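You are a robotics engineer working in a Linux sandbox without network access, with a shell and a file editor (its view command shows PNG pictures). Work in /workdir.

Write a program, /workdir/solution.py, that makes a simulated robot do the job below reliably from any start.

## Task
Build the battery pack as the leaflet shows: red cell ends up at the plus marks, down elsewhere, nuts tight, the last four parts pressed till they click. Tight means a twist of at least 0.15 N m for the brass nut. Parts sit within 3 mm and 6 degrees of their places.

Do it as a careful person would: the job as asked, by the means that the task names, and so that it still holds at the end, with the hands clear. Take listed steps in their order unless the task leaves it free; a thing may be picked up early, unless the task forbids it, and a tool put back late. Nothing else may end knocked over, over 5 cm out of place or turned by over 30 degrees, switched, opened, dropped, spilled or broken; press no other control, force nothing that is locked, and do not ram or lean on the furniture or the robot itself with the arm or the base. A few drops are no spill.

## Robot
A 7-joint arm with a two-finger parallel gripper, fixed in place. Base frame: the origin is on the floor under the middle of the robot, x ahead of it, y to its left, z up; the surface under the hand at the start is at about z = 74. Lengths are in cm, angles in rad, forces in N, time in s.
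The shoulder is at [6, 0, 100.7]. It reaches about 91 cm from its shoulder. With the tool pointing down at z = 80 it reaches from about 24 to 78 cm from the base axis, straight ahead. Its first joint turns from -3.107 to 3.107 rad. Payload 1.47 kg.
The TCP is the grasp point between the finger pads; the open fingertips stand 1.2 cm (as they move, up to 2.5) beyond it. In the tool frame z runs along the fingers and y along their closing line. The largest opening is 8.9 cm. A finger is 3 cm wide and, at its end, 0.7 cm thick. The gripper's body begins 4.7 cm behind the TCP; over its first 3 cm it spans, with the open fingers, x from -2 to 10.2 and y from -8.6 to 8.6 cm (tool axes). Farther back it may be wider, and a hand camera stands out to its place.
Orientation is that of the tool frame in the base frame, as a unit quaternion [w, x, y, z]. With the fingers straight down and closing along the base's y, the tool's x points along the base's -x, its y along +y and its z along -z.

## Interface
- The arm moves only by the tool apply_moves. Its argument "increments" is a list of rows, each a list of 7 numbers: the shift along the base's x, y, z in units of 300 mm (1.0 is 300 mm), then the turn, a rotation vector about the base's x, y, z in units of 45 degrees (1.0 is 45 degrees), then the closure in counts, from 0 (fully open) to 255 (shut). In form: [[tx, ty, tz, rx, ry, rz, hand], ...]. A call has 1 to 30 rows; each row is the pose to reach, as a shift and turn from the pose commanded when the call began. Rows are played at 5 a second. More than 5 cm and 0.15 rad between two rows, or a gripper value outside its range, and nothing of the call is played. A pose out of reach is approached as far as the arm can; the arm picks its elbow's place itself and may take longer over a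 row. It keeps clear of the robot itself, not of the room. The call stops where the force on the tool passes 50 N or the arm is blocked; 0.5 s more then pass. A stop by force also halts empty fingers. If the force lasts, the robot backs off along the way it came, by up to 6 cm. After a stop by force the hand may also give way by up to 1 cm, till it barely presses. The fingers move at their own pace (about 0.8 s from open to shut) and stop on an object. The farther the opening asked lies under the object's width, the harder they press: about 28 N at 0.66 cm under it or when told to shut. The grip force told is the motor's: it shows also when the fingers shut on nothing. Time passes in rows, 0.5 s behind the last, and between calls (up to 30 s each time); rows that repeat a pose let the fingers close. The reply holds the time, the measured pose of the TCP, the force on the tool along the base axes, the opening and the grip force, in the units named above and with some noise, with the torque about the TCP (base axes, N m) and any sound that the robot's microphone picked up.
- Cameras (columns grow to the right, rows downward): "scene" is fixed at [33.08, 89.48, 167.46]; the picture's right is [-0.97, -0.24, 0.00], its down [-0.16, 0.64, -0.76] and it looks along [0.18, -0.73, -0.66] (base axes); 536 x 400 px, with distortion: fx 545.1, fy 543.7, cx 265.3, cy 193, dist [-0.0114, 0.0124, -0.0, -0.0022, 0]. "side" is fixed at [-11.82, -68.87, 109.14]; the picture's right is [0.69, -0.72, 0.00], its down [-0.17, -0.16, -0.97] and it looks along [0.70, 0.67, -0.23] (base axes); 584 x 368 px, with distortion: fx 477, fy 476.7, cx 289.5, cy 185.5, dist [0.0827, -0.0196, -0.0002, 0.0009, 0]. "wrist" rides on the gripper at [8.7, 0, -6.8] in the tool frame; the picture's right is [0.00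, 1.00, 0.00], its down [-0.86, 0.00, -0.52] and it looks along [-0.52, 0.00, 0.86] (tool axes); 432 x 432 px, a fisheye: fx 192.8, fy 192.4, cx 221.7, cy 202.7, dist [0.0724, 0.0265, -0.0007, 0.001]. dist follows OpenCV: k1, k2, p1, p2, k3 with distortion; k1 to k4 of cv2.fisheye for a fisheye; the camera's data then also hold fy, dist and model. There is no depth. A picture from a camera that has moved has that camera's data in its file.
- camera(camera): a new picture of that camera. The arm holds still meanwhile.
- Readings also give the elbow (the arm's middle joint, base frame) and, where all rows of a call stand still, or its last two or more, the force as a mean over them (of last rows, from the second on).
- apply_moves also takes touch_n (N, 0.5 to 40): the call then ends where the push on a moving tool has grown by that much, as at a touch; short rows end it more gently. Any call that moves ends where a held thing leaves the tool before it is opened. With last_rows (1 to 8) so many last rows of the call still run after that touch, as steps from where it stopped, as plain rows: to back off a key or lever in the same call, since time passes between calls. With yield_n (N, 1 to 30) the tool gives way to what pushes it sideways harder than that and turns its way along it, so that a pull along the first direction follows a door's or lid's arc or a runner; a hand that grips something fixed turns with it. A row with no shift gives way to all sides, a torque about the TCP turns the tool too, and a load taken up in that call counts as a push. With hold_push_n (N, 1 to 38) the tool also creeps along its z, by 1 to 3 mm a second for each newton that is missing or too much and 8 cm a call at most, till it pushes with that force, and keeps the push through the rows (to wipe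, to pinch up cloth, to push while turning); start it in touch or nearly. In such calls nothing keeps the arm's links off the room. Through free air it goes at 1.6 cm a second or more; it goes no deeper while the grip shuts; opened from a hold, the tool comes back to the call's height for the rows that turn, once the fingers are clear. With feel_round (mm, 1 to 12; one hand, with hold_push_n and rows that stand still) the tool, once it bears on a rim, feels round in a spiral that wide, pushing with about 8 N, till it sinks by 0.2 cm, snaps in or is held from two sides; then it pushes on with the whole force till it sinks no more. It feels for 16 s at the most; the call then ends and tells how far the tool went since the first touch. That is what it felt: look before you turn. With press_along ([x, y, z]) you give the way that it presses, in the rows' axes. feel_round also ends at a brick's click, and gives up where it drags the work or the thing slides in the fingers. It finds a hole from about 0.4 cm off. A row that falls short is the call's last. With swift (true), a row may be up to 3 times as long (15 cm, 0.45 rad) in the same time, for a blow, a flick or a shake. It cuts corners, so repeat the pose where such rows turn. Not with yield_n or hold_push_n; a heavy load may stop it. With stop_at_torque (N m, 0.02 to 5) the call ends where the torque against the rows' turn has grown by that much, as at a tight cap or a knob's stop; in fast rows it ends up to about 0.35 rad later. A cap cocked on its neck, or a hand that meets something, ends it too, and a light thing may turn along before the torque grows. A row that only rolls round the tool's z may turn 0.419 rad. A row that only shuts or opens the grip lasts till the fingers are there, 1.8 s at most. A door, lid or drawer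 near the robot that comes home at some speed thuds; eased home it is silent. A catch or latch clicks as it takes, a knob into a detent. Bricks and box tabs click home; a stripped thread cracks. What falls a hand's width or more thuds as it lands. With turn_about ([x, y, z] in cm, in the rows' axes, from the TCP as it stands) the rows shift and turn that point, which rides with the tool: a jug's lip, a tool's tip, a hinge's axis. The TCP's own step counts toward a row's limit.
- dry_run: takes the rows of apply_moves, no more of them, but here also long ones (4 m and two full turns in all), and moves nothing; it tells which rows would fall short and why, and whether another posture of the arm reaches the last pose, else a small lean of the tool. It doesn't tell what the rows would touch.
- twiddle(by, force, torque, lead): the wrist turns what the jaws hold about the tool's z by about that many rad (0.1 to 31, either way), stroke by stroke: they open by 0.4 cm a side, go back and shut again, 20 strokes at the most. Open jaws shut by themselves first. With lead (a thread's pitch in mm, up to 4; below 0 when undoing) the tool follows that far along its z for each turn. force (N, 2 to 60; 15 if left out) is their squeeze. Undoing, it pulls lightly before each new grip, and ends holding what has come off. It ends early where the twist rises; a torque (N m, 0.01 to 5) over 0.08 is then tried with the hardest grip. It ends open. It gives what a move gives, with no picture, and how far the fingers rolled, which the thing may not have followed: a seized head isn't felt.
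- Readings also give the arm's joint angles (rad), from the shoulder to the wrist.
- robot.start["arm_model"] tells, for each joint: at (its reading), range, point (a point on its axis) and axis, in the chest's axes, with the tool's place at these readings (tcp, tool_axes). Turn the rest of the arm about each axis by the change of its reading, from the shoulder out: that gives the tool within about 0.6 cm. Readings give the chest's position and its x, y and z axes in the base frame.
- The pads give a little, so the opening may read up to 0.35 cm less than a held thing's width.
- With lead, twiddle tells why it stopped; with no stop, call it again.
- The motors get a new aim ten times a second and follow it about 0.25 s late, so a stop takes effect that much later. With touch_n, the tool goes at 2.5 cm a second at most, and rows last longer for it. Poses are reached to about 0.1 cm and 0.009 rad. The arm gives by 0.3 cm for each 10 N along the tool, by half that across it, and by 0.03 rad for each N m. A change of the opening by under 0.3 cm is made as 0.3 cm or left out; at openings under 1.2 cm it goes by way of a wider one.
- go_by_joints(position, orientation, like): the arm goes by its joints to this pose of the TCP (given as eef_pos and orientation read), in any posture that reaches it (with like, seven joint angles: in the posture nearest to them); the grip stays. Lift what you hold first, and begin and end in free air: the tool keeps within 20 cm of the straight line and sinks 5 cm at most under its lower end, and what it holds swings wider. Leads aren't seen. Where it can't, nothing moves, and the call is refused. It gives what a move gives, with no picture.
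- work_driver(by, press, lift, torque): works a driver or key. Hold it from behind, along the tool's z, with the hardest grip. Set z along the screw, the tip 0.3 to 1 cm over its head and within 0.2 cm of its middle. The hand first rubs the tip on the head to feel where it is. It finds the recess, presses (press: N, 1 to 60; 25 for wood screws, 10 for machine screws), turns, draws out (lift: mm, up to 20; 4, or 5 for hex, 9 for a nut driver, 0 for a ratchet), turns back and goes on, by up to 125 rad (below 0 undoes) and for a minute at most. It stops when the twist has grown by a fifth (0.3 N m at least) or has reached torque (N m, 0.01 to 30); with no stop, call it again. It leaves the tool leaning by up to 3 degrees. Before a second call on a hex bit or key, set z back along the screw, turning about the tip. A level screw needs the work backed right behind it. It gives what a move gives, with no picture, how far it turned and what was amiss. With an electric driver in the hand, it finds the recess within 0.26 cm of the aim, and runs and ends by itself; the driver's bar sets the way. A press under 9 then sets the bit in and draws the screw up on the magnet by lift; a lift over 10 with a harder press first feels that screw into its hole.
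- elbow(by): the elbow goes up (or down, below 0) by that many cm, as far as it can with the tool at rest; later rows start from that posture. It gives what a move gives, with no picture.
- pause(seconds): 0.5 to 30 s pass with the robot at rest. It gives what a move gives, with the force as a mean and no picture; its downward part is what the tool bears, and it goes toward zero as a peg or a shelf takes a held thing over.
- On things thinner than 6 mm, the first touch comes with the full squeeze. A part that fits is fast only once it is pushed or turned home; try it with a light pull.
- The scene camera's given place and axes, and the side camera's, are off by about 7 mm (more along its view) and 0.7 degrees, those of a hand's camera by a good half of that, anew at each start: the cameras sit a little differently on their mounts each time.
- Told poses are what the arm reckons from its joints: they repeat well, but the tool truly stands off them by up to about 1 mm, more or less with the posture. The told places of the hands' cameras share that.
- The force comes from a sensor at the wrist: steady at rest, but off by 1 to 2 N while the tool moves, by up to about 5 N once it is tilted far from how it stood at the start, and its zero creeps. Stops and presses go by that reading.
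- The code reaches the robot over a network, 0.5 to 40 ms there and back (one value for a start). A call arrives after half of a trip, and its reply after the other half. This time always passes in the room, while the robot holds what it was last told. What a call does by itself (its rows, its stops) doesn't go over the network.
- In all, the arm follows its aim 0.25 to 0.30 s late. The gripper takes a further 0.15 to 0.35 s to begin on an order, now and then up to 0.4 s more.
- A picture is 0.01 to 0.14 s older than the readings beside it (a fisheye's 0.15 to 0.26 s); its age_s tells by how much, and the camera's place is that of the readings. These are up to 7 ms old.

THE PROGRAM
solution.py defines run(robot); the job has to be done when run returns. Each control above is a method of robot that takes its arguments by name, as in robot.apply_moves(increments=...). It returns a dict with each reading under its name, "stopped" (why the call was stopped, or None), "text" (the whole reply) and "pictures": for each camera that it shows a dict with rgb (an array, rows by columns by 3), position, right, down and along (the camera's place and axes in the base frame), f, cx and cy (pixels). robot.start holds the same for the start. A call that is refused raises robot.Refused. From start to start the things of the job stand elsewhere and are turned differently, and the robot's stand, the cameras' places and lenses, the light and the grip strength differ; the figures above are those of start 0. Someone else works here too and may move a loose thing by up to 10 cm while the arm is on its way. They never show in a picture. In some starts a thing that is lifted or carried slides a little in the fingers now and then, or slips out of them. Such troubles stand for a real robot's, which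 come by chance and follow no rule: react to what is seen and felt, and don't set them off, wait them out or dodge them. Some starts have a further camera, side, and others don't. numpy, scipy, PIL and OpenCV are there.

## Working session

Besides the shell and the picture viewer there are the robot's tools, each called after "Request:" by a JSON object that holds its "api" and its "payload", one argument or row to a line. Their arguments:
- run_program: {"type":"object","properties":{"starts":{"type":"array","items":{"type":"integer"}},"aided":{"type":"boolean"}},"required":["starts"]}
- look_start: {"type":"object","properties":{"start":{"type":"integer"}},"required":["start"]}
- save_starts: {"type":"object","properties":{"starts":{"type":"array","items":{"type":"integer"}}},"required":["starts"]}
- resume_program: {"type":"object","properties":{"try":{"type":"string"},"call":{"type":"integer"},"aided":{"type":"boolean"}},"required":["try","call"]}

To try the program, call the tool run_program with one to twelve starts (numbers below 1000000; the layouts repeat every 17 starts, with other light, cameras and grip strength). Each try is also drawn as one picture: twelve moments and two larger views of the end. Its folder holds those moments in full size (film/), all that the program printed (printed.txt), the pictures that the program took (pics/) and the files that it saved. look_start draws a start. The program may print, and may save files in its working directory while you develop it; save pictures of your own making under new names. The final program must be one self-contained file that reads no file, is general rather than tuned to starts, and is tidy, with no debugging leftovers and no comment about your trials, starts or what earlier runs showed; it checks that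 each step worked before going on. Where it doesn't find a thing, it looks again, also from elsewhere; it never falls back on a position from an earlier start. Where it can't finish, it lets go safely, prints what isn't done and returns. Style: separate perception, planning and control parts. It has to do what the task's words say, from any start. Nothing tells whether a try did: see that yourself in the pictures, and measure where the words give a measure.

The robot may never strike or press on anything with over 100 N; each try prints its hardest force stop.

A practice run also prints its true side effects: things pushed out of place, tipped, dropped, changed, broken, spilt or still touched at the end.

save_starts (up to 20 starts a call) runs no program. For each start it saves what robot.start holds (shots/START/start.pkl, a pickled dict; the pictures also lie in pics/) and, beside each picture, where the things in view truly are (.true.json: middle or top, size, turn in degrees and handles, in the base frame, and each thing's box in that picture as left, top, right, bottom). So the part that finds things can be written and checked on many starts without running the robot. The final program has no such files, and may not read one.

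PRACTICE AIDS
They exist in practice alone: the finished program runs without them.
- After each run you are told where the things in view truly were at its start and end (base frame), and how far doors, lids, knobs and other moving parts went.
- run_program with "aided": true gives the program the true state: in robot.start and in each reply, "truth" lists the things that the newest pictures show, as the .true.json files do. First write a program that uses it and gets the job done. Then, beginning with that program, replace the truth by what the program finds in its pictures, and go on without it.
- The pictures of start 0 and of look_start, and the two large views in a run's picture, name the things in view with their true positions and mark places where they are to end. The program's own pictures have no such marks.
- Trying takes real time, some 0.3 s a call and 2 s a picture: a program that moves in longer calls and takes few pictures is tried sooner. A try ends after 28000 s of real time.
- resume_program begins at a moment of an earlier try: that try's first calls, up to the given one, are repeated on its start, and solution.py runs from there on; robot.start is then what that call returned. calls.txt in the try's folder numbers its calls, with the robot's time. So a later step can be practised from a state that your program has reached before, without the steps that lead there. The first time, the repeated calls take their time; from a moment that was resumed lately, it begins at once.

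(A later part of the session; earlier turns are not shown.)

```bash
cd /workdir && cat src/45_grasp.py src/40_plan.py
```

```text
class Terrain:
    """The heights of all that the hand has to keep clear of."""

    def __init__(self, scene, reach, without=None):
        self.raster, self.reach, self.bench = scene.raster, reach, scene.bench
        heights = scene.heights(without)
        self.close, self.near, self.wide = (cv2.dilate(heights, disc(r / self.raster.step)) for r in (0.3, 0.8, 1.5))
        self.clutter, self.bumps = (cv2.dilate(h, disc(2)) for h in (scene.clutter, scene.bumps))
        self.ceiling = max([self.bench + 10] + [part.points[:, 2].max() for part in scene.parts]) + 1.5

    def clearances(self, points, *maps):
        cells = self.raster.cells(points)
        return [points[..., 2] - self.bench - look_up(heights, cells) for heights in maps]

    def finger_cost(self, tools, fingers):
        close, near, clutter, bumps = self.clearances(apply(tools, fingers), self.close, self.near,
                                                      self.clutter, self.bumps)
        cost = 0.6 * np.clip(0.2 - near.min(-1), 0, 0.7) + 2 * (bumps.min(-1) < 0) + \
            0.15 * np.sqrt((clutter[..., :TIP_POINTS] < 0).sum(-1))
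        return np.where(close.min(-1) > 0.08, cost, np.inf)

    def body_clearance(self, tools):
        points = np.concatenate([apply(tools, HAND_BODY), self.reach.wrist_points(tools)], -2)
        return self.clearances(points, self.wide)[0].min(-1)

    def lifted(self, tool, load):
        """The pose raised till the hand, and the points that it carries, pass over everything."""
        points = apply(tool, load)
        need = max(self.ceiling - points[:, 2].min(), 1.5 - self.body_clearance(tool),
                   1.5 - self.clearances(points, self.wide)[0].min(), 0)
        return moved(tool, Z * need)


# ======================================================================================================
# Planning: grips
# ======================================================================================================

TIP_POINTS = 56


@functools.cache
def grips_for(pinch):
    """Tool poses, in the part's frame, that take it by a pinch, and how poor a hold each one gives."""
    box, closing = pinch.box, np.eye(3)[pinch.axis]
    spans = [[0] if k == pinch.axis else (np.arange(36) + 0.5) / 36 - 0.5 for k in range(3)]
    face = np.stack(np.meshgrid(*spans), -1).reshape(-1, 3) * (box.high - box.low)
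    grips, covers, costs = [], [], []
    for rotation in about(closing, np.arange(48) * np.pi / 24) @ np.c_[np.cross(Z, closing), closing, -Z]:
        across, _, along = (face @ rotation).T
        offset, depth = (a.reshape(-1, 1) for a in np.meshgrid(np.linspace(-1, 1, 17) * (across.max() + 0.8),
                                                               np.arange(0.25, 3.6, 0.11)))
        tip = along.min() + depth
        under = (np.abs(across - offset) < 1.5) & (along < tip) & (along > tip - 3)
        centre = under @ across / under.sum(1).clip(1)
        places = np.hstack([offset, 0 * offset, tip - finger_reach(pinch.width)])
        grips.append(pose((box.low + box.high) / 2, rotation) @ pose(places))
        covers.append(under.mean(1))
        costs.append(0.3 * np.abs(centre - offset[:, 0]) + 0.12 * np.abs(centre) + 0.03 * depth[:, 0])
    grips, covers, costs = map(np.concatenate, (grips, covers, costs))
    useful = covers > 0.2 * covers.max()
    costs = pinch.cost + costs[useful] - 0.7 * np.log(covers[useful] / covers.max())
    return (turn(Z, pinch.yaw) @ grips[useful, None] @ TWO_WAYS).reshape(-1, 4, 4), costs.repeat(2)


@dataclass
class Plan:
    """How to take a part from where it is to a goal."""
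    width: float
    pick: np.ndarray        # the tool's pose as it grips
    goal: np.ndarray        # the part's pose as it is let go
    cost: float
    seat: Seat = None       # the seat that the goal lies in, if any


class Planner:
    """Chooses ways, places to look from and grips."""

    def __init__(self, scene, reach):
        self.scene, self.reach = scene, reach

    def route(self, start, last_joint, goal, load):
        """Poses from the start up, over everything, to above the goal."""
        terrain = Terrain(self.scene, self.reach)
        way = self.reach.way(terrain.lifted(start, load), last_joint, terrain.lifted(goal, load))
        return [terrain.lifted(T, load) for T in [way[0], *subdivide(way, 3.9, 0.125)]]

    def outlooks(self, point, spins):
        """Poses from which the hand camera sees a point from all round."""
        height = max(Terrain(self.scene, self.reach).ceiling + 2.6, point[2] + 7)
        for lean in np.arange(0, 0.9, 0.08):
            radius = max(27, self.reach.radius(point) - (height - point[2]) * np.tan(lean))
            tools = [self.reach.tool(self.reach.bearing(point), radius, height, 0, lean, spin) for spin in spins]
            if self.reach.spare(tools[0]) > 2:
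                return tools
        return []

    def to_seat(self, part, seat):
        """A plan that takes the part straight to its seat, or None. The case sags unless it hangs straight."""
        goals = moved(self.scene.goal(seat), Z * seat.release) @ part.kind.twins
        plan = self.cheapest(part, goals, np.zeros(len(goals)), 0.3 if part.kind.name == "case" else 1.06)
        return plan and replace(plan, seat=seat)

    def to_bench(self, part, upright=UPRIGHT):
        """Yield plans that set the part on a free spot: upright, lying so that it is easy to stand up, or corner first.

        The fuse cannot stand on its blades, nor a cell on its red end.
        """
        kind, home = part.kind, self.scene.holder[:3, :3]
        terrain, spots = Terrain(self.scene, self.reach, part), self.free_spots(part)
        choices = [[UPRIGHT]] if kind.name != "fuse" and upright[2, 2] > 0 else []
        choices += [[rest, rest.T] for rest in kind.rests if abs(rest[2, 2]) < 0.5]
        choices += [rot(0.18 * vec(X + Y, X - Y))] * kind.flat
        for rests in choices if spots else ():
            lying, goals, costs = rests[0][2, 2] < 0.5, [], []
            for (spot, cost), spun, rest in itertools.product(spots, about(Z, np.arange(16) * np.pi / 8), rests):
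                rotation = spun @ home @ rest
                points = kind.shape.points @ (rotation @ upright).T
                cost += 0.15 * norm(rotvec_of(rotation @ home.T))
                if lying:
                    top, side = rotation[:, 2], -1 if kind.name == "case" else 1
                    slanted = pose(spot + Z * np.ptp(points[:, 2]) + 0.7 * kind.shape.radius * top,
                                   downward(heading(side * top)) @ rot(-0.7 * side * Y))
                    cost += self.reach.effort(slanted) + 5 * (terrain.body_clearance(moved(slanted, 2 * Z)) < 0.5)
                goals.append(pose(spot - (*middle_of(points)[:2], points[:, 2].min()), rotation @ upright))
                costs.append(cost)
            goals, costs = np.array(goals), np.array(costs)
            for _ in range(4 if lying else 1):
                plan = self.cheapest(part, goals, costs, 1.0)
                if plan is None:
                    break
                yield plan
                costs[(norm(goals[:, :3, 3] - plan.goal[:3, 3], axis=1) < 5) &
                      (goals[:, :3, 2] @ plan.goal[:3, 2] > 0.9)] = np.inf

    def next_step(self, part, seat, depth=2):
        """A plan that takes the part to its seat, or else the first of up to `depth` that lead to one; or None."""
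        plan, now = self.to_seat(part, seat), part.pose
        for step in self.to_bench(part, seat.pose[:3, :3]) if depth and not plan else ():
            part.pose = step.goal
            leads_on = self.next_step(part, seat, depth - 1)
            part.pose = now
            if leads_on:
                return step
        return plan

    def free_spots(self, part):
        """A few points of the bench with room for the part around them, and how unhandy each is."""
        scene, raster = self.scene, self.scene.raster
        own = np.zeros_like(scene.clutter)
        raster.heap(own, apply(part.pose, part.kind.shape.fine_points) + Z)
        bench = (filled(scene.bare > 0.3) > 0) | (cv2.dilate(own, disc(1 / raster.step)) > 0)
        clutter = cv2.blur(np.float32(scene.clutter > 0), (15, 15)) > 0.25
        room = cv2.distanceTransform(np.uint8(bench & ~clutter & (scene.heights(part) == 0)), cv2.DIST_L2, 5)
        room = room * raster.step - part.kind.shape.radius
        handy = np.clip(room, 0, 4) / 8 + 2 - 0.02 * np.abs(self.reach.radius(raster.points) - 50) - \
            0.005 * norm(raster.points - part.middle, axis=-1)
        return [(raster.place(cell)[:3, 3], 2.5 - handy[cell[::-1]])
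                for cell in peaks(np.float32(handy * (room > 0)), 10 / raster.step, 0.1, 3)]

    def cheapest(self, part, goals, goal_costs, most_tilt):
        """The best plan that takes the part to one of the goals, where the tool leans by `most_tilt` at most."""
        terrain = Terrain(self.scene, self.reach, part)
        starts = part.pose @ part.kind.twins
        stations = [(starts, np.zeros(len(starts)), 1.06), (goals, goal_costs, most_tilt)]
        best = None
        for pinch in part.kind.pinches:
            fingers = finger_points(pinch.width)
            for grip, cost, tables in self.promising(pinch, stations, terrain, lambda: best.cost if best else np.inf):
                if part.kind.shape.distance(apply(grip, np.vstack([fingers, HAND_BODY]))).min() < 0.1:
                    continue
                choices = []
                for (poses, _, _), table in zip(stations, tables):
                    tools = poses[np.isfinite(table)] @ grip
                    table[np.isfinite(table)] += np.where(terrain.body_clearance(tools) > 0.7,
                                                          terrain.finger_cost(tools, fingers), np.inf)
                    choices.append(poses[table.argmin()])
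                    cost += table.min()
                if cost < (best.cost if best else np.inf):
                    best = Plan(pinch.width, choices[0] @ grip, choices[1] @ inv(choices[0]) @ part.pose, cost)
        return best

    def promising(self, pinch, stations, terrain, bound):
        """Yield the grips that may cost less than `bound()`, with their cost and the arm's effort at each pose."""
        grips, costs = grips_for(pinch)
        least = costs.copy()
        for poses, extra, most_tilt in stations:
            tilt = np.arccos(np.clip(-(grips[:, :3, 2] @ poses[:, 2, :3].T).min(1), -1, 1))
            least += np.where(tilt < most_tilt, 1.5 * tilt ** 2 + extra.min(), np.inf)
        for batch in np.array_split(np.argsort(least), len(least) // 200):
            batch = batch[least[batch] < bound()]
            if not len(batch):
                return
            tables, rough = [], costs[batch]
            for poses, extra, _ in stations:
                tools = (poses @ grips[batch, None]).reshape(-1, 4, 4)
                aloft = pose(tools[:, :3, 3] * (1, 1, 0) + Z * (terrain.ceiling + 8), tools[:, :3, :3])
                effort = np.where(self.reach.spare(aloft) > 0.5, self.reach.effort(tools), np.inf)
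                tables.append(effort.reshape(len(batch), -1) + extra)
                tips = terrain.finger_cost(tools, finger_points(pinch.width)[:TIP_POINTS])
                rough = rough + (tables[-1] + tips.reshape(len(batch), -1)).min(1)
            for i in np.argsort(rough):
                if rough[i] < bound():
                    yield grips[batch[i]], costs[batch[i]], [table[i] for table in tables]


# ======================================================================================================
# Planning: where the arm can go
# ======================================================================================================


def downward(yaw):
    """The tool's orientation with the fingers straight down and the camera toward the heading `yaw`."""
    return about(Z, yaw) @ about(X, np.pi)


def way_out(tool):
    """The steepest way up that slides the pads along what is between them."""
    return unit(Z - tool[2, 1] * tool[:3, 1])


def subdivide(poses, step, angle):
    """Poses along the straight lines through the given ones, without the first."""
    dense = []
    for a, b in zip(poses, poses[1:]):
        change, count = difference(b, a), max(1, int(np.ceil((apart(b, a) / (step, angle)).max())))
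        dense += [moved(a, *np.split(change * i / count, 2)) for i in range(1, count + 1)]
    return dense


class Reach:
    """The arm's reach, and tool poses as stances: bearing, radius, height, side lean, outward lean, spin.

    The spin is that of the last joint, reversed. Ways are straight lines between stances, so they never
    cross the joint's end, where the camera would point at the robot.
    """

    def __init__(self, start):
        model = start["arm_model"]
        shoulder, elbow, wrist = np.array(model["point"])[[1, 3, 5]]
        self.shoulder = shoulder @ np.array(start["chest axes"]) + start["chest position"]
        self.length = norm(elbow - shoulder) + norm(wrist - elbow)
        offset = np.array(model["tool_axes"]) @ (wrist - model["tcp"])
        self.wrist_back, self.wrist_aside = -offset[2], norm(offset[:2])

    def bearing(self, points):
        return heading(points - self.shoulder)

    def radius(self, points):
        return norm((points - self.shoulder)[..., :2], axis=-1)

    def stance(self, T):
        position = T[..., :3, 3]
        local = about(Z, -self.bearing(position)) @ T[..., :3, :3]
        lean = swing(-Z, local[..., 2])
        spin = heading((rot(-lean) @ local)[..., 0])
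        return np.stack([self.bearing(position), self.radius(position), position[..., 2],
                         lean[..., 0], -lean[..., 1], spin], -1)

    def tool(self, bearing, radius, height, side=0.0, lean=0.0, spin=0.0):
        foot = pose(self.shoulder * (1, 1, 0), about(Z, bearing))
        return foot @ pose((radius, 0, height), rot((side, -lean, 0)) @ downward(spin))

    def flange(self, T):
        """The point of the tool's axis that lies level with the wrist."""
        return T[..., :3, 3] - self.wrist_back * T[..., :3, 2]

    def wrist_points(self, T):
        """Points under the wrist, which stands off the tool's axis on the robot's side."""
        flange, axis = self.flange(T), T[..., :3, 2]
        inward = unit((self.shoulder - flange) * (1, 1, 0))
        wrist = flange + self.wrist_aside * unit(np.cross(np.cross(axis, inward), axis))
        ring = np.vstack([about(Z, np.arange(8) * np.pi / 4) @ vec(r, 0, z) for r, z in ((2.2, -5.5), (5, -3.5))])
        return np.concatenate([point[..., None, :] + ring for point in (flange, wrist)], -2)

    def spare(self, T):
        """By how much the arm could stretch farther."""
        out = self.flange(T) - self.shoulder
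        along, across = (out * T[..., :3, 2]).sum(-1), norm(np.cross(out, T[..., :3, 2]), axis=-1)
        return self.length - np.hypot(along, across - self.wrist_aside)

    def effort(self, T):
        """How awkward poses are for the arm; infinite for those that it should not try."""
        _, radius, _, side, lean, spin = np.moveaxis(self.stance(T), -1, 0)
        tilt, wound, spare = np.hypot(side, lean), np.abs(spin) + np.abs(side), self.spare(T)
        cost = 1.5 * tilt ** 2 + side ** 2 + 0.015 * wound ** 3 + 0.2 * np.maximum(3 - spare, 0)
        return np.where((tilt < 1.06) & (wound < 2.6) & (spare > 0.7) & (spare < 44) & (radius > 22), cost, np.inf)

    def way(self, start, last_joint, goal):
        """Poses from the start, where the last joint has the given angle, to the goal."""
        a, b = self.stance(start), self.stance(goal)
        a[5] = wrap(a[5] + last_joint) - last_joint
        count = int(np.ceil(max(abs(b[0] - a[0]) / 0.25, norm(b[3:] - a[3:]) / 0.5, 1)))
        return [self.tool(*stance) for stance in np.linspace(a, b, count + 1)]
```

```bash
cd /workdir && cat src/50_arm.py src/60_hand.py
```

```text
# ======================================================================================================
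# Control: the arm
# ======================================================================================================


class Trouble(Exception):
    """A step did not go as planned."""


class Missing(Exception):
    """A part is nowhere to be found."""


def closure_for(opening):
    return int(np.clip(round((9.0 - opening) / 0.0356), 0, 255)) if opening else 255


class Arm:
    """Moves to absolute poses and keeps the newest readings."""

    def __init__(self, robot):
        self.robot = robot
        self.mount = Mount()
        self.closure = 0
        self.clicks = 0
        self.note(robot.start)

    def note(self, reading):
        w, x, y, z = reading["orientation"]
        self.tool = pose(reading["eef_pos"], Rotation.from_quat([x, y, z, w]).as_matrix())
        self.opening = reading["gripper_width"]
        self.force = vec(*reading["contact_force"])
        self.joints = vec(*reading["joint angles"])
        self.clicks += any(sound in str(reading.get("heard")) for sound in ("snap", "click"))
        return reading

    def call(self, control, **arguments):
        try:
            return self.note(getattr(self.robot, control)(**arguments))
        except self.robot.Refused as refusal:
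            raise Trouble(f"{control} was refused: {refusal}") from refusal

    def play(self, changes, **options):
        """One call with rows of shift and turn; returns why it stopped, or None."""
        rows = [[*(c[:3] / 30).tolist(), *(c[3:] / (np.pi / 4)).tolist(), self.closure] for c in changes]
        return self.call("apply_moves", increments=rows, **options)["stopped"]

    def follow(self, waypoints, step=3.0, **options):
        """Go through the waypoints in straight lines, `step` cm a row; returns whether a touch ended that."""
        poses = subdivide([self.tool, *waypoints], step, 0.13)
        while poses:
            rows = subdivide([self.tool, *poses[:25]], 4.5, 0.145)
            stopped = self.play([difference(T, self.tool) for T in rows], **options)
            if stopped and "as much as was asked" in stopped:
                return True
            if stopped or (apart(rows[-1], self.tool) > (0.7, 0.05)).any():
                raise Trouble(stopped or "the arm fell short of its aim")
            poses = poses[25:]
        return False

    def feel_to(self, T, step=0.1):
        """Go slowly toward a pose; returns whether something was touched on the way."""
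        return self.follow([T], step, touch_n=4)

    def settle(self, T):
        """Take out the small error that is left after a move."""
        for _ in range(3):
            if (apart(T, self.tool) < (0.055, 0.006)).all():
                return
            self.follow([T])

    def take_posture(self, joints):
        """Bring the joints as near to these angles as the tool's present pose allows."""
        x, y, z, w = Rotation.from_matrix(self.tool[:3, :3]).as_quat().tolist()
        self.call("go_by_joints", position=self.tool[:3, 3].tolist(), orientation=[w, x, y, z], like=joints.tolist())

    def set_opening(self, opening):
        if closure_for(opening) != self.closure:
            self.closure = closure_for(opening)
            self.play([np.zeros(6)])

    def press(self, line, limit=42):
        """Push straight down from a touch till something clicks or the force reaches the limit, and ease off.

        Under load the arm gives sideways too, so each step steers the tool back onto the pose `line`.
        """
        clicks, rest, start = self.clicks, self.force, self.tool
        drift, total = np.zeros(6), np.zeros(6)
        for count in range(16):
            load = self.force - rest
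            if self.clicks > clicks or norm(load) > limit - 1.5:
                break
            error = (difference(line, self.tool) + np.r_[0.02 * load, 0, 0, 0]) * (1, 1, 0, 1, 1, 1)
            step = error + drift - np.r_[Z * min(0.35, 0.05 * (limit - norm(load))), 0, 0, 0]
            drift, total = drift + 0.5 * error * (count > 0), total + step
            if self.play([step]):
                return
        self.play([(difference(self.tool, start) - total) * share for share in (0.25, 0.5, 0.75, 1)])

    def twiddle(self, angle, torque):
        reply = self.call("twiddle", by=float(np.clip(angle, 0.1, 31)), force=15 if torque < 0.08 else 40,
                          torque=torque, lead=10 * THREAD_PITCH)
        self.closure = closure_for(self.opening)
        return reply

    def withdraw(self):
        """Take the hand up and clear of the work."""
        with contextlib.suppress(Trouble):
            self.follow([moved(self.tool, Z * 12)])
            self.set_opening(FULL_OPENING)

    def look(self):
        self.call("pause", seconds=0.5)
        view = View(self.robot.camera(camera="wrist")["pictures"]["wrist"], self.mount, opening=round(self.opening, 2))
        view.tool = view.told @ inv(CAMERA_IN_TOOL)
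        return view


# ======================================================================================================
# Control: looking around
# ======================================================================================================


class Lookout:
    """Takes the hand camera where it is needed, and keeps the scene up to date."""

    def __init__(self, arm, reach):
        self.arm, self.reach = arm, reach
        self.scene = self.planner = None

    def travel(self, goal, load=None):
        """Go over everything to above a pose; `load` holds the points of what is carried, in the tool's frame."""
        fingers = finger_points(round(min(self.arm.opening, FULL_OPENING - GRIP_GAP), 1))
        points = fingers if load is None else np.vstack([fingers, load])
        self.arm.follow(self.planner.route(self.arm.tool, self.arm.joints[6], goal, points), 4.0)

    def unwind(self):
        """The first and third joint slowly wind up against each other; undo that high over the bench."""
        bearing, radius, *_, spin = self.reach.stance(self.arm.tool)
        if abs(self.arm.joints[2]) > 0.5:
            spin = np.clip(spin, -2, 2)
            self.travel(self.reach.tool(bearing, np.clip(radius, 45, 60), self.scene.bench + 26, spin=spin))
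            with contextlib.suppress(Trouble):
                self.arm.take_posture(vec(bearing, 0.2, 0, 1.7, 0, 1.3, -spin))

    def look_from(self, tools):
        """Pictures from poses high over the bench."""
        views = []
        for tool in tools:
            rise = moved(self.arm.tool, Z * max(0, tool[2, 3] - self.arm.tool[2, 3]))
            self.arm.follow(self.reach.way(rise, self.arm.joints[6], tool), 4.0)
            views.append(self.arm.look())
        return views

    def sweep(self, holder):
        """Pictures of the whole bench around the holder."""
        bearing, height = self.reach.bearing(holder[:3, 3]), holder[2, 3] + 30
        return self.look_from(self.reach.tool(bearing + aside, radius, height, lean=lean)
                              for radius, lean, span in ((43, 0.12, -0.75), (56, 0.3, 0.7), (72, 0.35, -0.55))
                              for aside in np.linspace(span, -span, 5))

    def circle(self, holder):
        """Pictures of the holder from all round."""
        tools = []
        for spin, tilt, height in ((0, 0, 24), (2.3, 0.3, 18), (0.8, 0.3, 17), (-0.8, 0, 17), (-2.3, 0.3, 17)):
            rotation = downward(self.reach.bearing(holder[:3, 3]) + spin) @ rot(Y * tilt)
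            sight, camera = rotation @ vec(-0.35, 0, 0.93), rotation @ CAMERA_IN_TOOL[:3, 3]
            tools.append(pose(apply(holder, Z * 3) + sight * (height - 3 + camera[2]) / sight[2] - camera, rotation))
        return self.look_from(tools)

    def first_glimpses(self):
        """Yield the pictures of the fixed cameras, and then pictures from all round the robot."""
        for name, picture in self.arm.robot.start["pictures"].items():
            if name != "wrist":
                yield View(picture, Mount())
        ahead = self.reach.bearing(self.arm.tool[:3, 3])
        for aside in (0, 0.6, -0.6, -1.2, 1.2):
            yield from self.look_from([self.reach.tool(ahead + aside, 50, NOMINAL_BENCH + 36, lean=0.3)])

    def find_holder(self):
        """Find the holder, calibrate the hand camera on it, and take stock of the bench."""
        for glimpse in self.first_glimpses():
            balance_colours(glimpse)
            guess = spot_holder(glimpse)
            if guess is None:
                continue
            views = self.sweep(guess)
            close = self.circle(guess)
            balance_colours(close[0])
            for view in close:
                holder = spot_holder(view, guess[:2, 3], 20)
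                holder = calibrate(close + views, guess if holder is None else holder)
                if rate_shape(close, HOLDER, holder).score > 0.65:
                    self.scene = Scene(holder)
                    self.planner = Planner(self.scene, self.reach)
                    return self.scene.survey(close + views)
        raise Trouble("the holder was not found")

    def look_for(self, kind):
        """Take stock of the bench anew, and then look closely at whatever resembles a missing part."""
        scene = self.scene
        self.travel(self.reach.tool(self.reach.bearing(self.arm.tool[:3, 3]), 50, scene.bench + 25))
        scene.survey(self.sweep(scene.holder))
        spots = [hint.middle for hint in scene.hints if hint.kind is kind][:6] + [scene.holder[:3, 3]]
        for index, spot in enumerate(spots):
            if scene.lacks(kind) and all(norm((spot - earlier)[:2]) > 4 for earlier in spots[:index]):
                self.inspect(spot)

    def inspect(self, point, doubted=None, around=6):
        """Look at a point from close by and all round; a `doubted` part is searched for afresh."""
        self.unwind()
        views = []
        for tool in self.planner.outlooks(point, vec(-2, 0, 2) * np.copysign(1, self.arm.joints[6])):
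            self.travel(tool)
            views.append(self.arm.look())
        if norm(point[:2] - self.scene.holder[:2, 3]) < 8:
            self.scene.follow_holder(views)
        if doubted is not None:
            self.scene.reconsider(views, doubted)
        self.scene.update(views, point, around, 15)


# ======================================================================================================
# Control: handling parts
# ======================================================================================================


class Handler:
    """Carries, inserts, presses and screws."""

    def __init__(self, lookout):
        self.lookout, self.arm, self.scene = lookout, lookout.arm, lookout.scene

    def transfer(self, part, plan):
        """Carry out a plan, and look at what came of it."""
        try:
            held = self.pick(part, plan)
            self.scene.parts.remove(part)
            try:
                self.place(part, held, plan.goal, plan.seat)
            except Trouble:
                if self.holds(plan.width):
                    self.place(part, held, part.pose, None)
                raise
        finally:
            self.let_go()
        self.lookout.inspect(part.middle)

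    def holds(self, width):
        return self.arm.closure == 255 and abs(self.arm.opening - width) < 0.3

    def pick(self, part, plan):
        """Grip a part. Returns its pose in the tool's frame."""
        arm = self.arm
        arm.set_opening(plan.width + GRIP_GAP)
        standoff = moved(plan.pick, 2.5 * way_out(plan.pick))
        self.lookout.travel(standoff)
        if not arm.feel_to(standoff, 0.5):
            now = glance(arm.look(), part, self.scene.things(part))
            if now.count > 15 and (now.score < 0.3 or apart(now.pose, part.pose)[0] > 0.5):
                raise Trouble(f"the {part.kind.name} has moved")
            if arm.feel_to(plan.pick, 0.25):
                arm.follow([moved(arm.tool, 0.06 * Z)])
        tips = apply(arm.tool, finger_points(plan.width)[:TIP_POINTS])
        held = inv(arm.tool) @ part.pose
        held[1, 3] = (inv(plan.pick) @ part.pose)[1, 3]
        if apart(arm.tool, plan.pick)[0] < 0.35:
            arm.set_opening(0)
        if not self.holds(plan.width):
            self.scene.raster.heap(self.scene.bumps, tips + 0.2 * Z)
            raise Trouble(f"the fingers did not get hold of the {part.kind.name}")
        return held

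    def place(self, part, held, goal, seat):
        """Bring the held part to the goal, allowing for how it slides in the fingers."""
        arm, width = self.arm, self.arm.opening
        slide = grip_depth(part.kind, held, width)
        above = moved(goal, Z * (max(1.5, 0.5 + slide) + (seat.mouth - seat.release if seat else 1))) @ inv(held)
        self.lookout.travel(above, apply(moved(held, Z * slide), part.kind.shape.points))
        arm.feel_to(above, 0.5)
        for count, radius in ((1, 0), (1, 0), (6, 0.17), (10, 0.34)):
            now = fit_in_hand(arm.look(), part.kind, held)
            if not self.holds(width):
                raise Trouble(f"the {part.kind.name} has slipped out of the fingers")
            tools = moved(goal @ inv(now), about(Z, np.arange(count) * 2 * np.pi / count) @ X * radius)
            if any(self.insert(tool, seat) if seat else self.set_down(tool) for tool in tools):
                part.pose = moved(arm.tool @ now, -Z * (seat.drop if seat else 0))
                return self.scene.parts.append(part)
        raise Trouble(f"the {part.kind.name} does not go in")

    def set_down(self, tool):
        """Lower the tool to a pose, or till the part stands on something."""
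        if not self.arm.feel_to(moved(tool, Z * 2.1), 0.5):
            self.arm.settle(moved(tool, Z * 2.1))
            self.arm.feel_to(moved(tool, -Z * 0.15), 0.15)
        return True

    def insert(self, tool, seat):
        """Lower the tool to a pose; if the part lands on the seat's rim, lift it again and return False."""
        arm, height = self.arm, seat.mouth - seat.release
        above = moved(tool, Z * min(height + 0.4, arm.tool[2, 3] - tool[2, 3]))
        if not arm.feel_to(above, 0.4):
            arm.settle(above)
        if arm.feel_to(moved(tool, -Z * 0.1), 0.1 if height < 3 else 0.2) and seat.push:
            arm.press(arm.tool, seat.push)
        short = arm.tool[2, 3] - tool[2, 3]
        if short > 0.27:
            arm.follow([moved(arm.tool, Z * (0.4 + max(height - short, 0) * bool(seat.push)))])
        return short <= 0.27

    def let_go(self):
        if self.arm.closure == 255:
            self.arm.set_opening(self.arm.opening + GRIP_GAP)
        self.arm.follow([moved(self.arm.tool, 2.5 * way_out(self.arm.tool))], 1.0)

    def reach_down(self, point, opening):
        """Bring the fingertips to just over a point of the pack; returns the tool's pose with them at that point."""
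        self.arm.set_opening(opening)
        tool = pose(point + Z * finger_reach(opening), downward(heading(self.scene.holder[:3, 1])))
        self.lookout.travel(tool)
        if self.arm.feel_to(moved(tool, Z * 1.3), 0.5):
            raise Trouble("something is in the way over the pack")
        self.arm.settle(moved(tool, Z * 1.3))
        return tool

    def press(self, point):
        """Press a point with the shut fingers; returns whether something clicked."""
        clicks = self.arm.clicks
        tool = self.reach_down(point, 0)
        if self.arm.feel_to(moved(tool, -Z * 0.8), 0.15):
            self.arm.press(tool)
        self.arm.follow([moved(tool, Z * 2.5)], 1.0)
        return self.arm.clicks > clicks

    def screw(self, nut, angle, torque):
        """Turn a nut down for one spell, by `angle` at most; returns how far it went and whether it met the torque."""
        tool = self.reach_down(nut.middle - Z * 0.35, 3.3)
        if self.arm.feel_to(tool, 0.25) and self.arm.tool[2, 3] > tool[2, 3] + 0.3:
            raise Trouble("the fingers do not get down beside the nut")
        reply = self.arm.twiddle(angle, torque)
        self.let_go()
        return reply["fingers rolled"], "torque asked for" in str(reply["stopped"])
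```

```bash
cd /workdir && cat src/70_job.py src/35_scene.py; cat dev/tail.py dev/inject.py dev/mk.sh
```

```text
# ======================================================================================================
# Control: the leaflet's steps
# ======================================================================================================


class Builder:
    """Works through the leaflet and checks each step before the next."""

    ATTEMPTS = 9

    def __init__(self, lookout):
        self.lookout, self.scene, self.planner = lookout, lookout.scene, lookout.planner
        self.handler = Handler(lookout)
        self.nuts = []

    def steps(self):
        steps = [(f"placing {seat.name}", functools.partial(self.seat, seat)) for seat in (*CELL_SEATS, PLATE_SEAT)]
        steps += [(f"screwing on {seat.name}", functools.partial(self.screw_on, seat)) for seat in NUT_SEATS]
        steps += [("tightening the nuts", self.tighten)]
        return steps + [(f"clicking in {seat.name}", functools.partial(self.click_in, seat)) for seat in CLICK_SEATS]

    def seat(self, seat):
        """Bring a part into its seat, and return it once it is seen there."""
        for _ in range(self.ATTEMPTS):
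            part = self.scene.part_in(seat)
            if part is not None:
                part.seated = True
                return part
            try:
                part = self.fetch(seat)
                self.advance(part, seat)
            except Trouble as trouble:
                print(f"While placing {seat.name}: {trouble}")
                if part is not None:
                    part.failures += 1
                self.lookout.inspect(vec(*self.lookout.arm.tool[:2, 3], self.scene.bench), around=12)
        raise Trouble(f"{seat.name} could not be placed")

    def fetch(self, seat):
        """The loose part that suits a seat best, freshly looked at. A fallen cell goes first, as it is in the way."""
        def awkwardness(part):
            uprightness = part.pose[:3, 2] @ seat.pose[:3, 2] if seat.kind.name == "cell" else 0
            distance = norm(part.middle - self.scene.holder[:3, 3])
            return distance + 100 * part.failures + 50 * (uprightness > 0.7) + 400 * (uprightness < -0.7)

        look_around = functools.partial(self.lookout.look_for, seat.kind)
        searches = [look_around, self.uncover, look_around]
        for _ in range(self.ATTEMPTS):
            part = min(self.scene.loose(seat.kind), key=awkwardness, default=None)
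            if (part is None or awkwardness(part) > 300) and self.scene.lacks(seat.kind) and searches:
                searches.pop()()
            elif part is not None:
                self.lookout.inspect(part.middle, part)
                if part in self.scene.parts:
                    return part
        raise Missing(f"no {seat.kind.name} was found")

    def uncover(self):
        """Lay aside the parts that are propped up on something, which may be a missing part."""
        for part in self.scene.loose():
            if part.kind.flat and part.points[:, 2].max() > self.scene.bench + 2.1:
                self.lookout.inspect(part.middle, part)
                if part in self.scene.parts:
                    self.lay_aside(part)

    def lay_aside(self, part):
        plan, spot = next(self.planner.to_bench(part, about(X, np.pi * (part.pose[2, 2] < -0.7))), None), part.middle
        if plan is None:
            raise Trouble(f"the {part.kind.name} cannot be gripped")
        self.handler.transfer(part, plan)
        self.lookout.inspect(spot)

    def advance(self, part, seat):
        """Take the part to its seat, or to a spot from which that is easier, or clear the way to it."""
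        blockers = self.scene.covers(part)
        if not blockers:
            plan = self.planner.next_step(part, seat)
            if plan:
                return self.handler.transfer(part, plan)
            blockers = sorted((p for p in self.scene.loose() if p is not part and p.distance(part) < 5),
                              key=part.distance)
        if not blockers:
            raise Trouble(f"the {part.kind.name} cannot be gripped")
        self.lookout.inspect(blockers[0].middle, blockers[0])
        if blockers[0] in self.scene.parts:
            self.lay_aside(blockers[0])

    def turn_nut(self, nut, angle, torque):
        """Turn a nut by the angle or till it meets the torque; returns how far it went and whether it met it."""
        total = 0.0
        for _ in range(self.ATTEMPTS):
            rolled, met = self.handler.screw(nut, angle - total, torque)
            total += rolled
            nut.pose[2, 3] = max(nut.pose[2, 3] - THREAD_PITCH * rolled / (2 * np.pi),
                                 self.scene.bench + TIGHT_NUT_HEIGHT)
            if met or total > angle - 1.5:
                break
        return total, met

    def screw_on(self, seat):
        """Run a nut down to just over the plate; tightened alone, it would lever the plate off."""
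        for _ in range(4):
            nut = self.seat(seat)
            gap = nut.middle[2] - self.scene.bench - TIGHT_NUT_HEIGHT
            if gap < 0.3:
                return self.nuts.append(nut)
            self.turn_nut(nut, 2 * np.pi * min(gap - 0.1, 0.5) / THREAD_PITCH, 0.05)
            nut.seated = False
            self.lookout.inspect(nut.middle)
        raise Trouble(f"{seat.name} does not take the thread")

    def tighten(self):
        """Snug both nuts, then tighten them in turn till both have met the torque in two rounds running."""
        for nut in self.nuts[::-1]:
            self.turn_nut(nut, 25, 0.05)
        met = []
        for _ in range(4):
            met += [self.turn_nut(nut, 12, TIGHT_TORQUE)[1] for nut in self.nuts]
            if met[-4:] == [True] * 4:
                return
        raise Trouble("the nuts do not get tight")

    def click_in(self, seat):
        for _ in range(3):
            part = self.seat(seat)
            clicked = self.handler.press(apply(part.pose, seat.button))
            part.seated = False
            self.lookout.inspect(part.middle)
            if clicked and self.scene.part_in(seat):
                return self.seat(seat)
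        raise Trouble(f"{seat.name} does not click")


def run(robot):
    arm = Arm(robot)
    lookout = Lookout(arm, Reach(robot.start))
    steps = [("the whole job", None)]
    try:
        lookout.find_holder()
        steps = Builder(lookout).steps()
        while steps:
            steps[0][1]()
            steps.pop(0)
        print("The battery pack is built.")
    except (Trouble, Missing) as trouble:
        print(f"Stopped: {trouble}. Not done: {', '.join(name for name, _ in steps)}.")
    arm.withdraw()


class Scene:
    """What is known of the bench: the holder, the loose and the seated parts, and what else is in the way."""

    CONVINCING = 0.42

    def __init__(self, holder):
        self.holder, self.bench = holder, holder[2, 3]
        self.raster = Raster(holder, (-58, 58), (-44, 46), 0.2)
        self.parts = []
        self.hints = []         # finds that were too doubtful to count
        self.leaflet, self.clutter, self.bumps, self.bare = np.zeros((4, *self.raster.points.shape[:2]), np.float32)

    def loose(self, kind=None):
        return [part for part in self.parts if not part.seated and kind in (None, part.kind)]

    def things(self, without=None):
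        return [(HOLDER, self.holder)] + [(p.kind.shape, p.pose) for p in self.parts if p is not without]

    def goal(self, seat):
        bases = {part.kind.name: part.pose for part in self.parts if part.seated}
        base = self.holder if seat.base == "holder" else bases[seat.base]
        return pose(base[:3, 3], about(Z, heading(base[:3, 0]))) @ seat.pose

    def heights(self, without=None):
        heights = self.leaflet.copy()
        for shape, T in self.things(without):
            self.raster.heap(heights, apply(T, shape.fine_points))
        return heights

    def covers(self, part):
        """The loose parts that lie over a part."""
        def lies_over(other):
            offsets = other.points[:, None] - part.points
            rises = offsets[norm(offsets[..., :2], axis=-1) < 0.4][:, 2]
            return len(rises) > 3 and rises.mean() > 0.3
        return [other for other in self.loose() if other is not part and lies_over(other)]

    def survey(self, views):
        """Take stock of the whole bench."""
        coarse = Raster(self.raster.frame, (-58, 58), (-44, 46), 0.3)
        cells = coarse.cells(self.raster.points)
        self.leaflet = look_up(leaflet_heights(views, coarse), cells)
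        self.hints = []
        self.update(views, self.holder[:3, 3], 100, 42)
        self.clutter = look_up(relief(views, coarse, self.things()), cells)
        self.bare = look_up(colour_votes(views, coarse, "wood", 0), cells)

    def update(self, views, centre, near, far):
        """Follow the loose parts `near` the centre, and search as `far` from it for the missing ones."""
        for part in self.loose():
            if norm(part.points[:, :2] - centre[:2], axis=1).min() < near:
                self.follow(views, part)
        for method in (search, search_strays):
            kinds = [kind for kind in KINDS.values() if self.lacks(kind)]
            for part in self.candidates(method, views, kinds, centre, far):
                if self.lacks(part.kind) and self.has_room(part):
                    (self.parts if part.score > self.CONVINCING else self.hints).append(part)

    def candidates(self, method, views, kinds, centre, far, without=None):
        """The finds of a search, the likeliest first."""
        raster = Raster(pose((*centre[:2], self.bench), self.holder[:3, :3]), (-far, far), (-far, far), 0.4)
        allowed = look_up(self.leaflet, self.raster.cells(raster.points)) < 1.5
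        found = [part for kind in kinds for part in method(views, kind, raster, allowed, self.things(without))]
        return sorted((part for part in found if part.score > 0.2), key=lambda part: -part.score)

    def reconsider(self, views, part):
        """Try whether a part that was seen from afar lies in some quite other way, or is another part of its colour."""
        known = fit_part(views, part.kind, part.pose, self.bench, self.things(part))
        kinds = [kind for kind in KINDS.values() if kind is part.kind or
                 known.score < 0.7 and kind.colours == part.kind.colours]
        fresh = self.candidates(search, views, kinds, part.middle, 2 * part.kind.shape.radius, part)
        best = max([known, *(p for p in fresh if p.distance(part) < 0)], key=lambda p: p.score)
        if best.kind is part.kind:
            part.pose = best.pose
        else:
            self.parts.remove(part)

    def follow(self, views, part):
        """Bring a part's pose up to date, or forget the part if it is not there."""
        if len(nearest_views(views, part.middle)) < 2:
            return
        now = fit_either_way(views, part.kind, part.pose, self.bench, self.things(part))
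        if now.score > self.CONVINCING:
            part.pose, part.score = now.pose, now.score
        elif now.evidence > 25:
            self.parts.remove(part)

    def follow_holder(self, views):
        """The holder has a little play in its jig."""
        fit = fit_shape(views, HOLDER_TOP, self.holder, [0.1, 0.1, 0, 0, 0, 0.01], (3, 2, 2), self.things()[1:])
        if fit.score > 0.5:
            self.holder = fit.pose

    def lacks(self, kind):
        return sum(part.kind is kind for part in self.parts) < kind.count

    def has_room(self, part):
        return all(part.distance(other) > (-0.05 if other.kind.colours == part.kind.colours else -0.3)
                   for other in self.parts)

    def part_in(self, seat):
        """The part that sits in a seat the right way round, pushed home or not, or None."""
        goal, kind = self.goal(seat), seat.kind
        for part in self.parts:
            shift = part.pose[:3, 3] - goal[:3, 3]
            if part.kind is kind and norm(shift[:2]) < 0.4 and -0.9 < shift[2] < seat.release + 0.4:
                if min(apart(part.pose @ twin, goal)[1] for twin in kind.twins) < 0.25:
                    return part
        return None


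# ---------------- development logging ----------------
import time as _time, pickle as _pickle, traceback as _tb
np.set_printoptions(precision=2, suppress=True, linewidth=200)
_NM = dict(case='pack case', plate='contact plate', board='circuit board', cap='terminal guard', fuse='blade fuse', cell='battery cell', nut='brass nut')
_S = dict(t=0, n=0, truth=[], ev=[], views=[], t0=_time.time())
_print = print
def _log(*a):
    with open('log.txt', 'a') as f: _print('%4.0f #%d' % (_S['t'], _S['n']), *a, file=f)
def print(*a):
    _log('PRINT', *a); _print(str(a[0])[:130])
    _S['tr'] = _S.get('tr', 0) + ('While' in str(a[0]))
    if _S['tr'] == 4: _S['tr'] += 1; raise Missing('dev abort')
def _cmp(kind, T):
    m = apply(T, kind.shape.middle); c = [t for t in _S['truth'] or [] if t['name'] == _NM[kind.name]]
    s = '%s %s t%.0f' % (kind.name, m, np.degrees(angle_between(T[:3, 2], Z)))
    if not c: return s
    t = min(c, key=lambda t: norm(vec(*t['centre']) - m))
    return s + ' err%s dt%.0f' % (m - t['centre'], np.degrees(angle_between(T[:3, 2], Z)) - t['tilt'])
def _wrap(cls, name, after=None, before=None):
    f = getattr(cls, name)
    def g(self, *a, **k):
        if before: before(self, *a, **k)
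        r = f(self, *a, **k)
        if after: after(self, r, *a, **k)
        return r
    setattr(cls, name, g)
def _note(self, r, reading):
    _S['t'] = reading['time_s']
    if reading.get('heard') or (reading.get('stopped') and 'asked' not in reading['stopped']):
        _log('  EVENT', reading.get('heard'), str(reading.get('stopped'))[:110], self.tool[:3, 3], self.force, self.opening)
_wrap(Arm, 'note', _note)
_wrap(Arm, 'take_posture', lambda self, r, j: _log('  unwound', _S['j'], self.joints[:3]), lambda self, j: _S.update(j=self.joints[:3]))
def _look(self, v):
    _S['n'] += 1; v.n = _S['n']; _S['views'].append((v.n, v.opening))
_wrap(Arm, 'look', _look)
def _state(sc): return [(p.kind.name, p.pose.copy(), p.score, p.seated) for p in sc.parts]
def _dump(tag, sc, views, extra=None):
    _S['ev'].append((tag, [v.n for v in views], sc.holder, _state(sc), extra))
    _pickle.dump(dict(ev=_S['ev'], views=_S['views'], offset=views[0].mount.offset, gain=views[0].mount.gain,
                      maps=[np.float16(m) for m in (sc.leaflet, sc.clutter, sc.bare)], frame=sc.raster.frame), open('state.pkl', 'wb'))
def _pre(self, views, centre, near, far):
    _S['before'] = list(self.parts); _dump('update', self, views, (centre, near, far))
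def _upd(self, r, views, centre, near, far):
    _dump('after', self, views, _S['truth'])
    for p in _S['before']:
        if p not in self.parts: _log('  LOST', _cmp(p.kind, p.pose))
    if far > 30: return _log('survey', ' '.join('%s%.0f' % (p.kind.name[:4], 100 * p.score) for p in self.parts), 'holder', self.holder[:3, 3], 'real %.0f' % (_time.time() - _S['t0']))
    for p in self.loose():
        if p not in _S['before'] or norm(p.middle[:2] - centre[:2]) < 1.2: _log('  seen' if p in _S['before'] else '  NEW', _cmp(p.kind, p.pose), 's%.2f' % p.score)
_wrap(Scene, 'update', _upd, _pre)
def _tr(self, part, plan, depth=None):
    g = inv(part.pose) @ plan.pick
    _log('transfer' if plan.seat else 'STAGE', part.kind.name, 'c%.1f w%.1f tilt %.0f/%.0f' % (plan.cost, plan.width, np.degrees(angle_between(plan.pick[:3, 2], -Z)), np.degrees(angle_between((plan.goal @ g)[:3, 2], -Z))), 'to', plan.goal[:3, 3], 'real %.0f' % (_time.time() - _S['t0']))
_wrap(Handler, 'transfer', None, _tr)
_fih = fit_in_hand
def fit_in_hand(view, kind, held):
    f = _fih(view, kind, held); _S['ev'].append(('hand', [view.n], kind.name, held, _S['truth']))
    if f is not held: _log('  hand d%s' % difference(f, held), _cmp(kind, view.tool @ f).split('] ', 1)[1], 'w', view.opening)
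    return f
_wrap(Handler, 'insert', lambda self, r, tool, depth: _log('  in probes 1 ' if r else '  BLOCKED', difference(self.arm.tool, tool)[:3], self.arm.force))
def _scr(self, r, nut, a, t):
    if _S['truth']: self.arm.look()
    _log('  screw %.1f %.2f' % (a, t), r, [(x['yaw'], x['centre'][2]) for x in _S['truth'] or [] if x['name'] == 'brass nut' and norm(vec(*x['centre']) - nut.middle) < 2])
_wrap(Handler, 'screw', _scr)
_wrap(Handler, 'press', lambda self, r, p: _log('  press', r))
_run = run
def run(robot):
    cam = robot.camera
    def camera(**k):
        r = cam(**k); _S['truth'] = r.get('truth'); return r
    class R:
        def __getattr__(self, n): return camera if n == 'camera' else getattr(robot, n)
    try: _run(R())
    except Exception: _log(_tb.format_exc()); raise
    _log('END real %.0f' % (_time.time() - _S['t0']))


# ---------------- development: let go of parts in mid-carry ----------------
_S['tr'] = 99
_travel = Lookout.travel
def travel(self, goal, load=None):
    rng = _S.setdefault('rng', np.random.default_rng(int(abs(self.arm.mount.offset[0, 3]) * 1e6)))
    if load is None or not _S.get('armed') or rng.random() > _S['armed']:
        if load is not None and _S.get('cell'): _S['armed'] = 0
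        return _travel(self, goal, load)
    _S['armed'] = 0; arm = self.arm
    route = subdivide([arm.tool, *self.planner.route(arm.tool, arm.joints[6], goal, np.vstack([finger_points(round(min(arm.opening, 7.7), 1)), load]))], 4, .13)
    k = int(min(len(route) - 1, rng.integers(1, 10)))
    arm.follow(route[:k], 4.0); arm.closure = closure_for(arm.opening + 0.7); arm.follow(route[k:k + 4], 4.0); arm.set_opening(0)
    raise Trouble('FAKE slip at %s' % arm.tool[:3, 3])
Lookout.travel = travel
_steps = Builder.steps
def steps(self):
    def guard(name, f):
        _S['cell'] = 'cell' in name; _S['armed'] = 0.5 if _S['cell'] else 0.8
        try: f()
        except (Trouble, Missing) as t:
            print('FAILED %s: %s' % (name, t)); _S['f'] = _S.get('f', 0) + 1
            if _S['f'] > 1 or not _S['cell']: raise
    return [(n, functools.partial(guard, n, f)) for n, f in _steps(self)]
Builder.steps = steps
def print(*a):
    _log('PRINT', *a)
    if 'While' not in str(a[0]): _print(str(a[0])[:100])
#!/bin/sh
# core.py = all of src; solution.py = core + dev logging tail (pass "final" for none)
cd /workdir; cat src/*.py > dev/core.py
if [ "$1" = final ]; then cp dev/core.py solution.py; else cat dev/core.py dev/tail.py > solution.py; fi
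```

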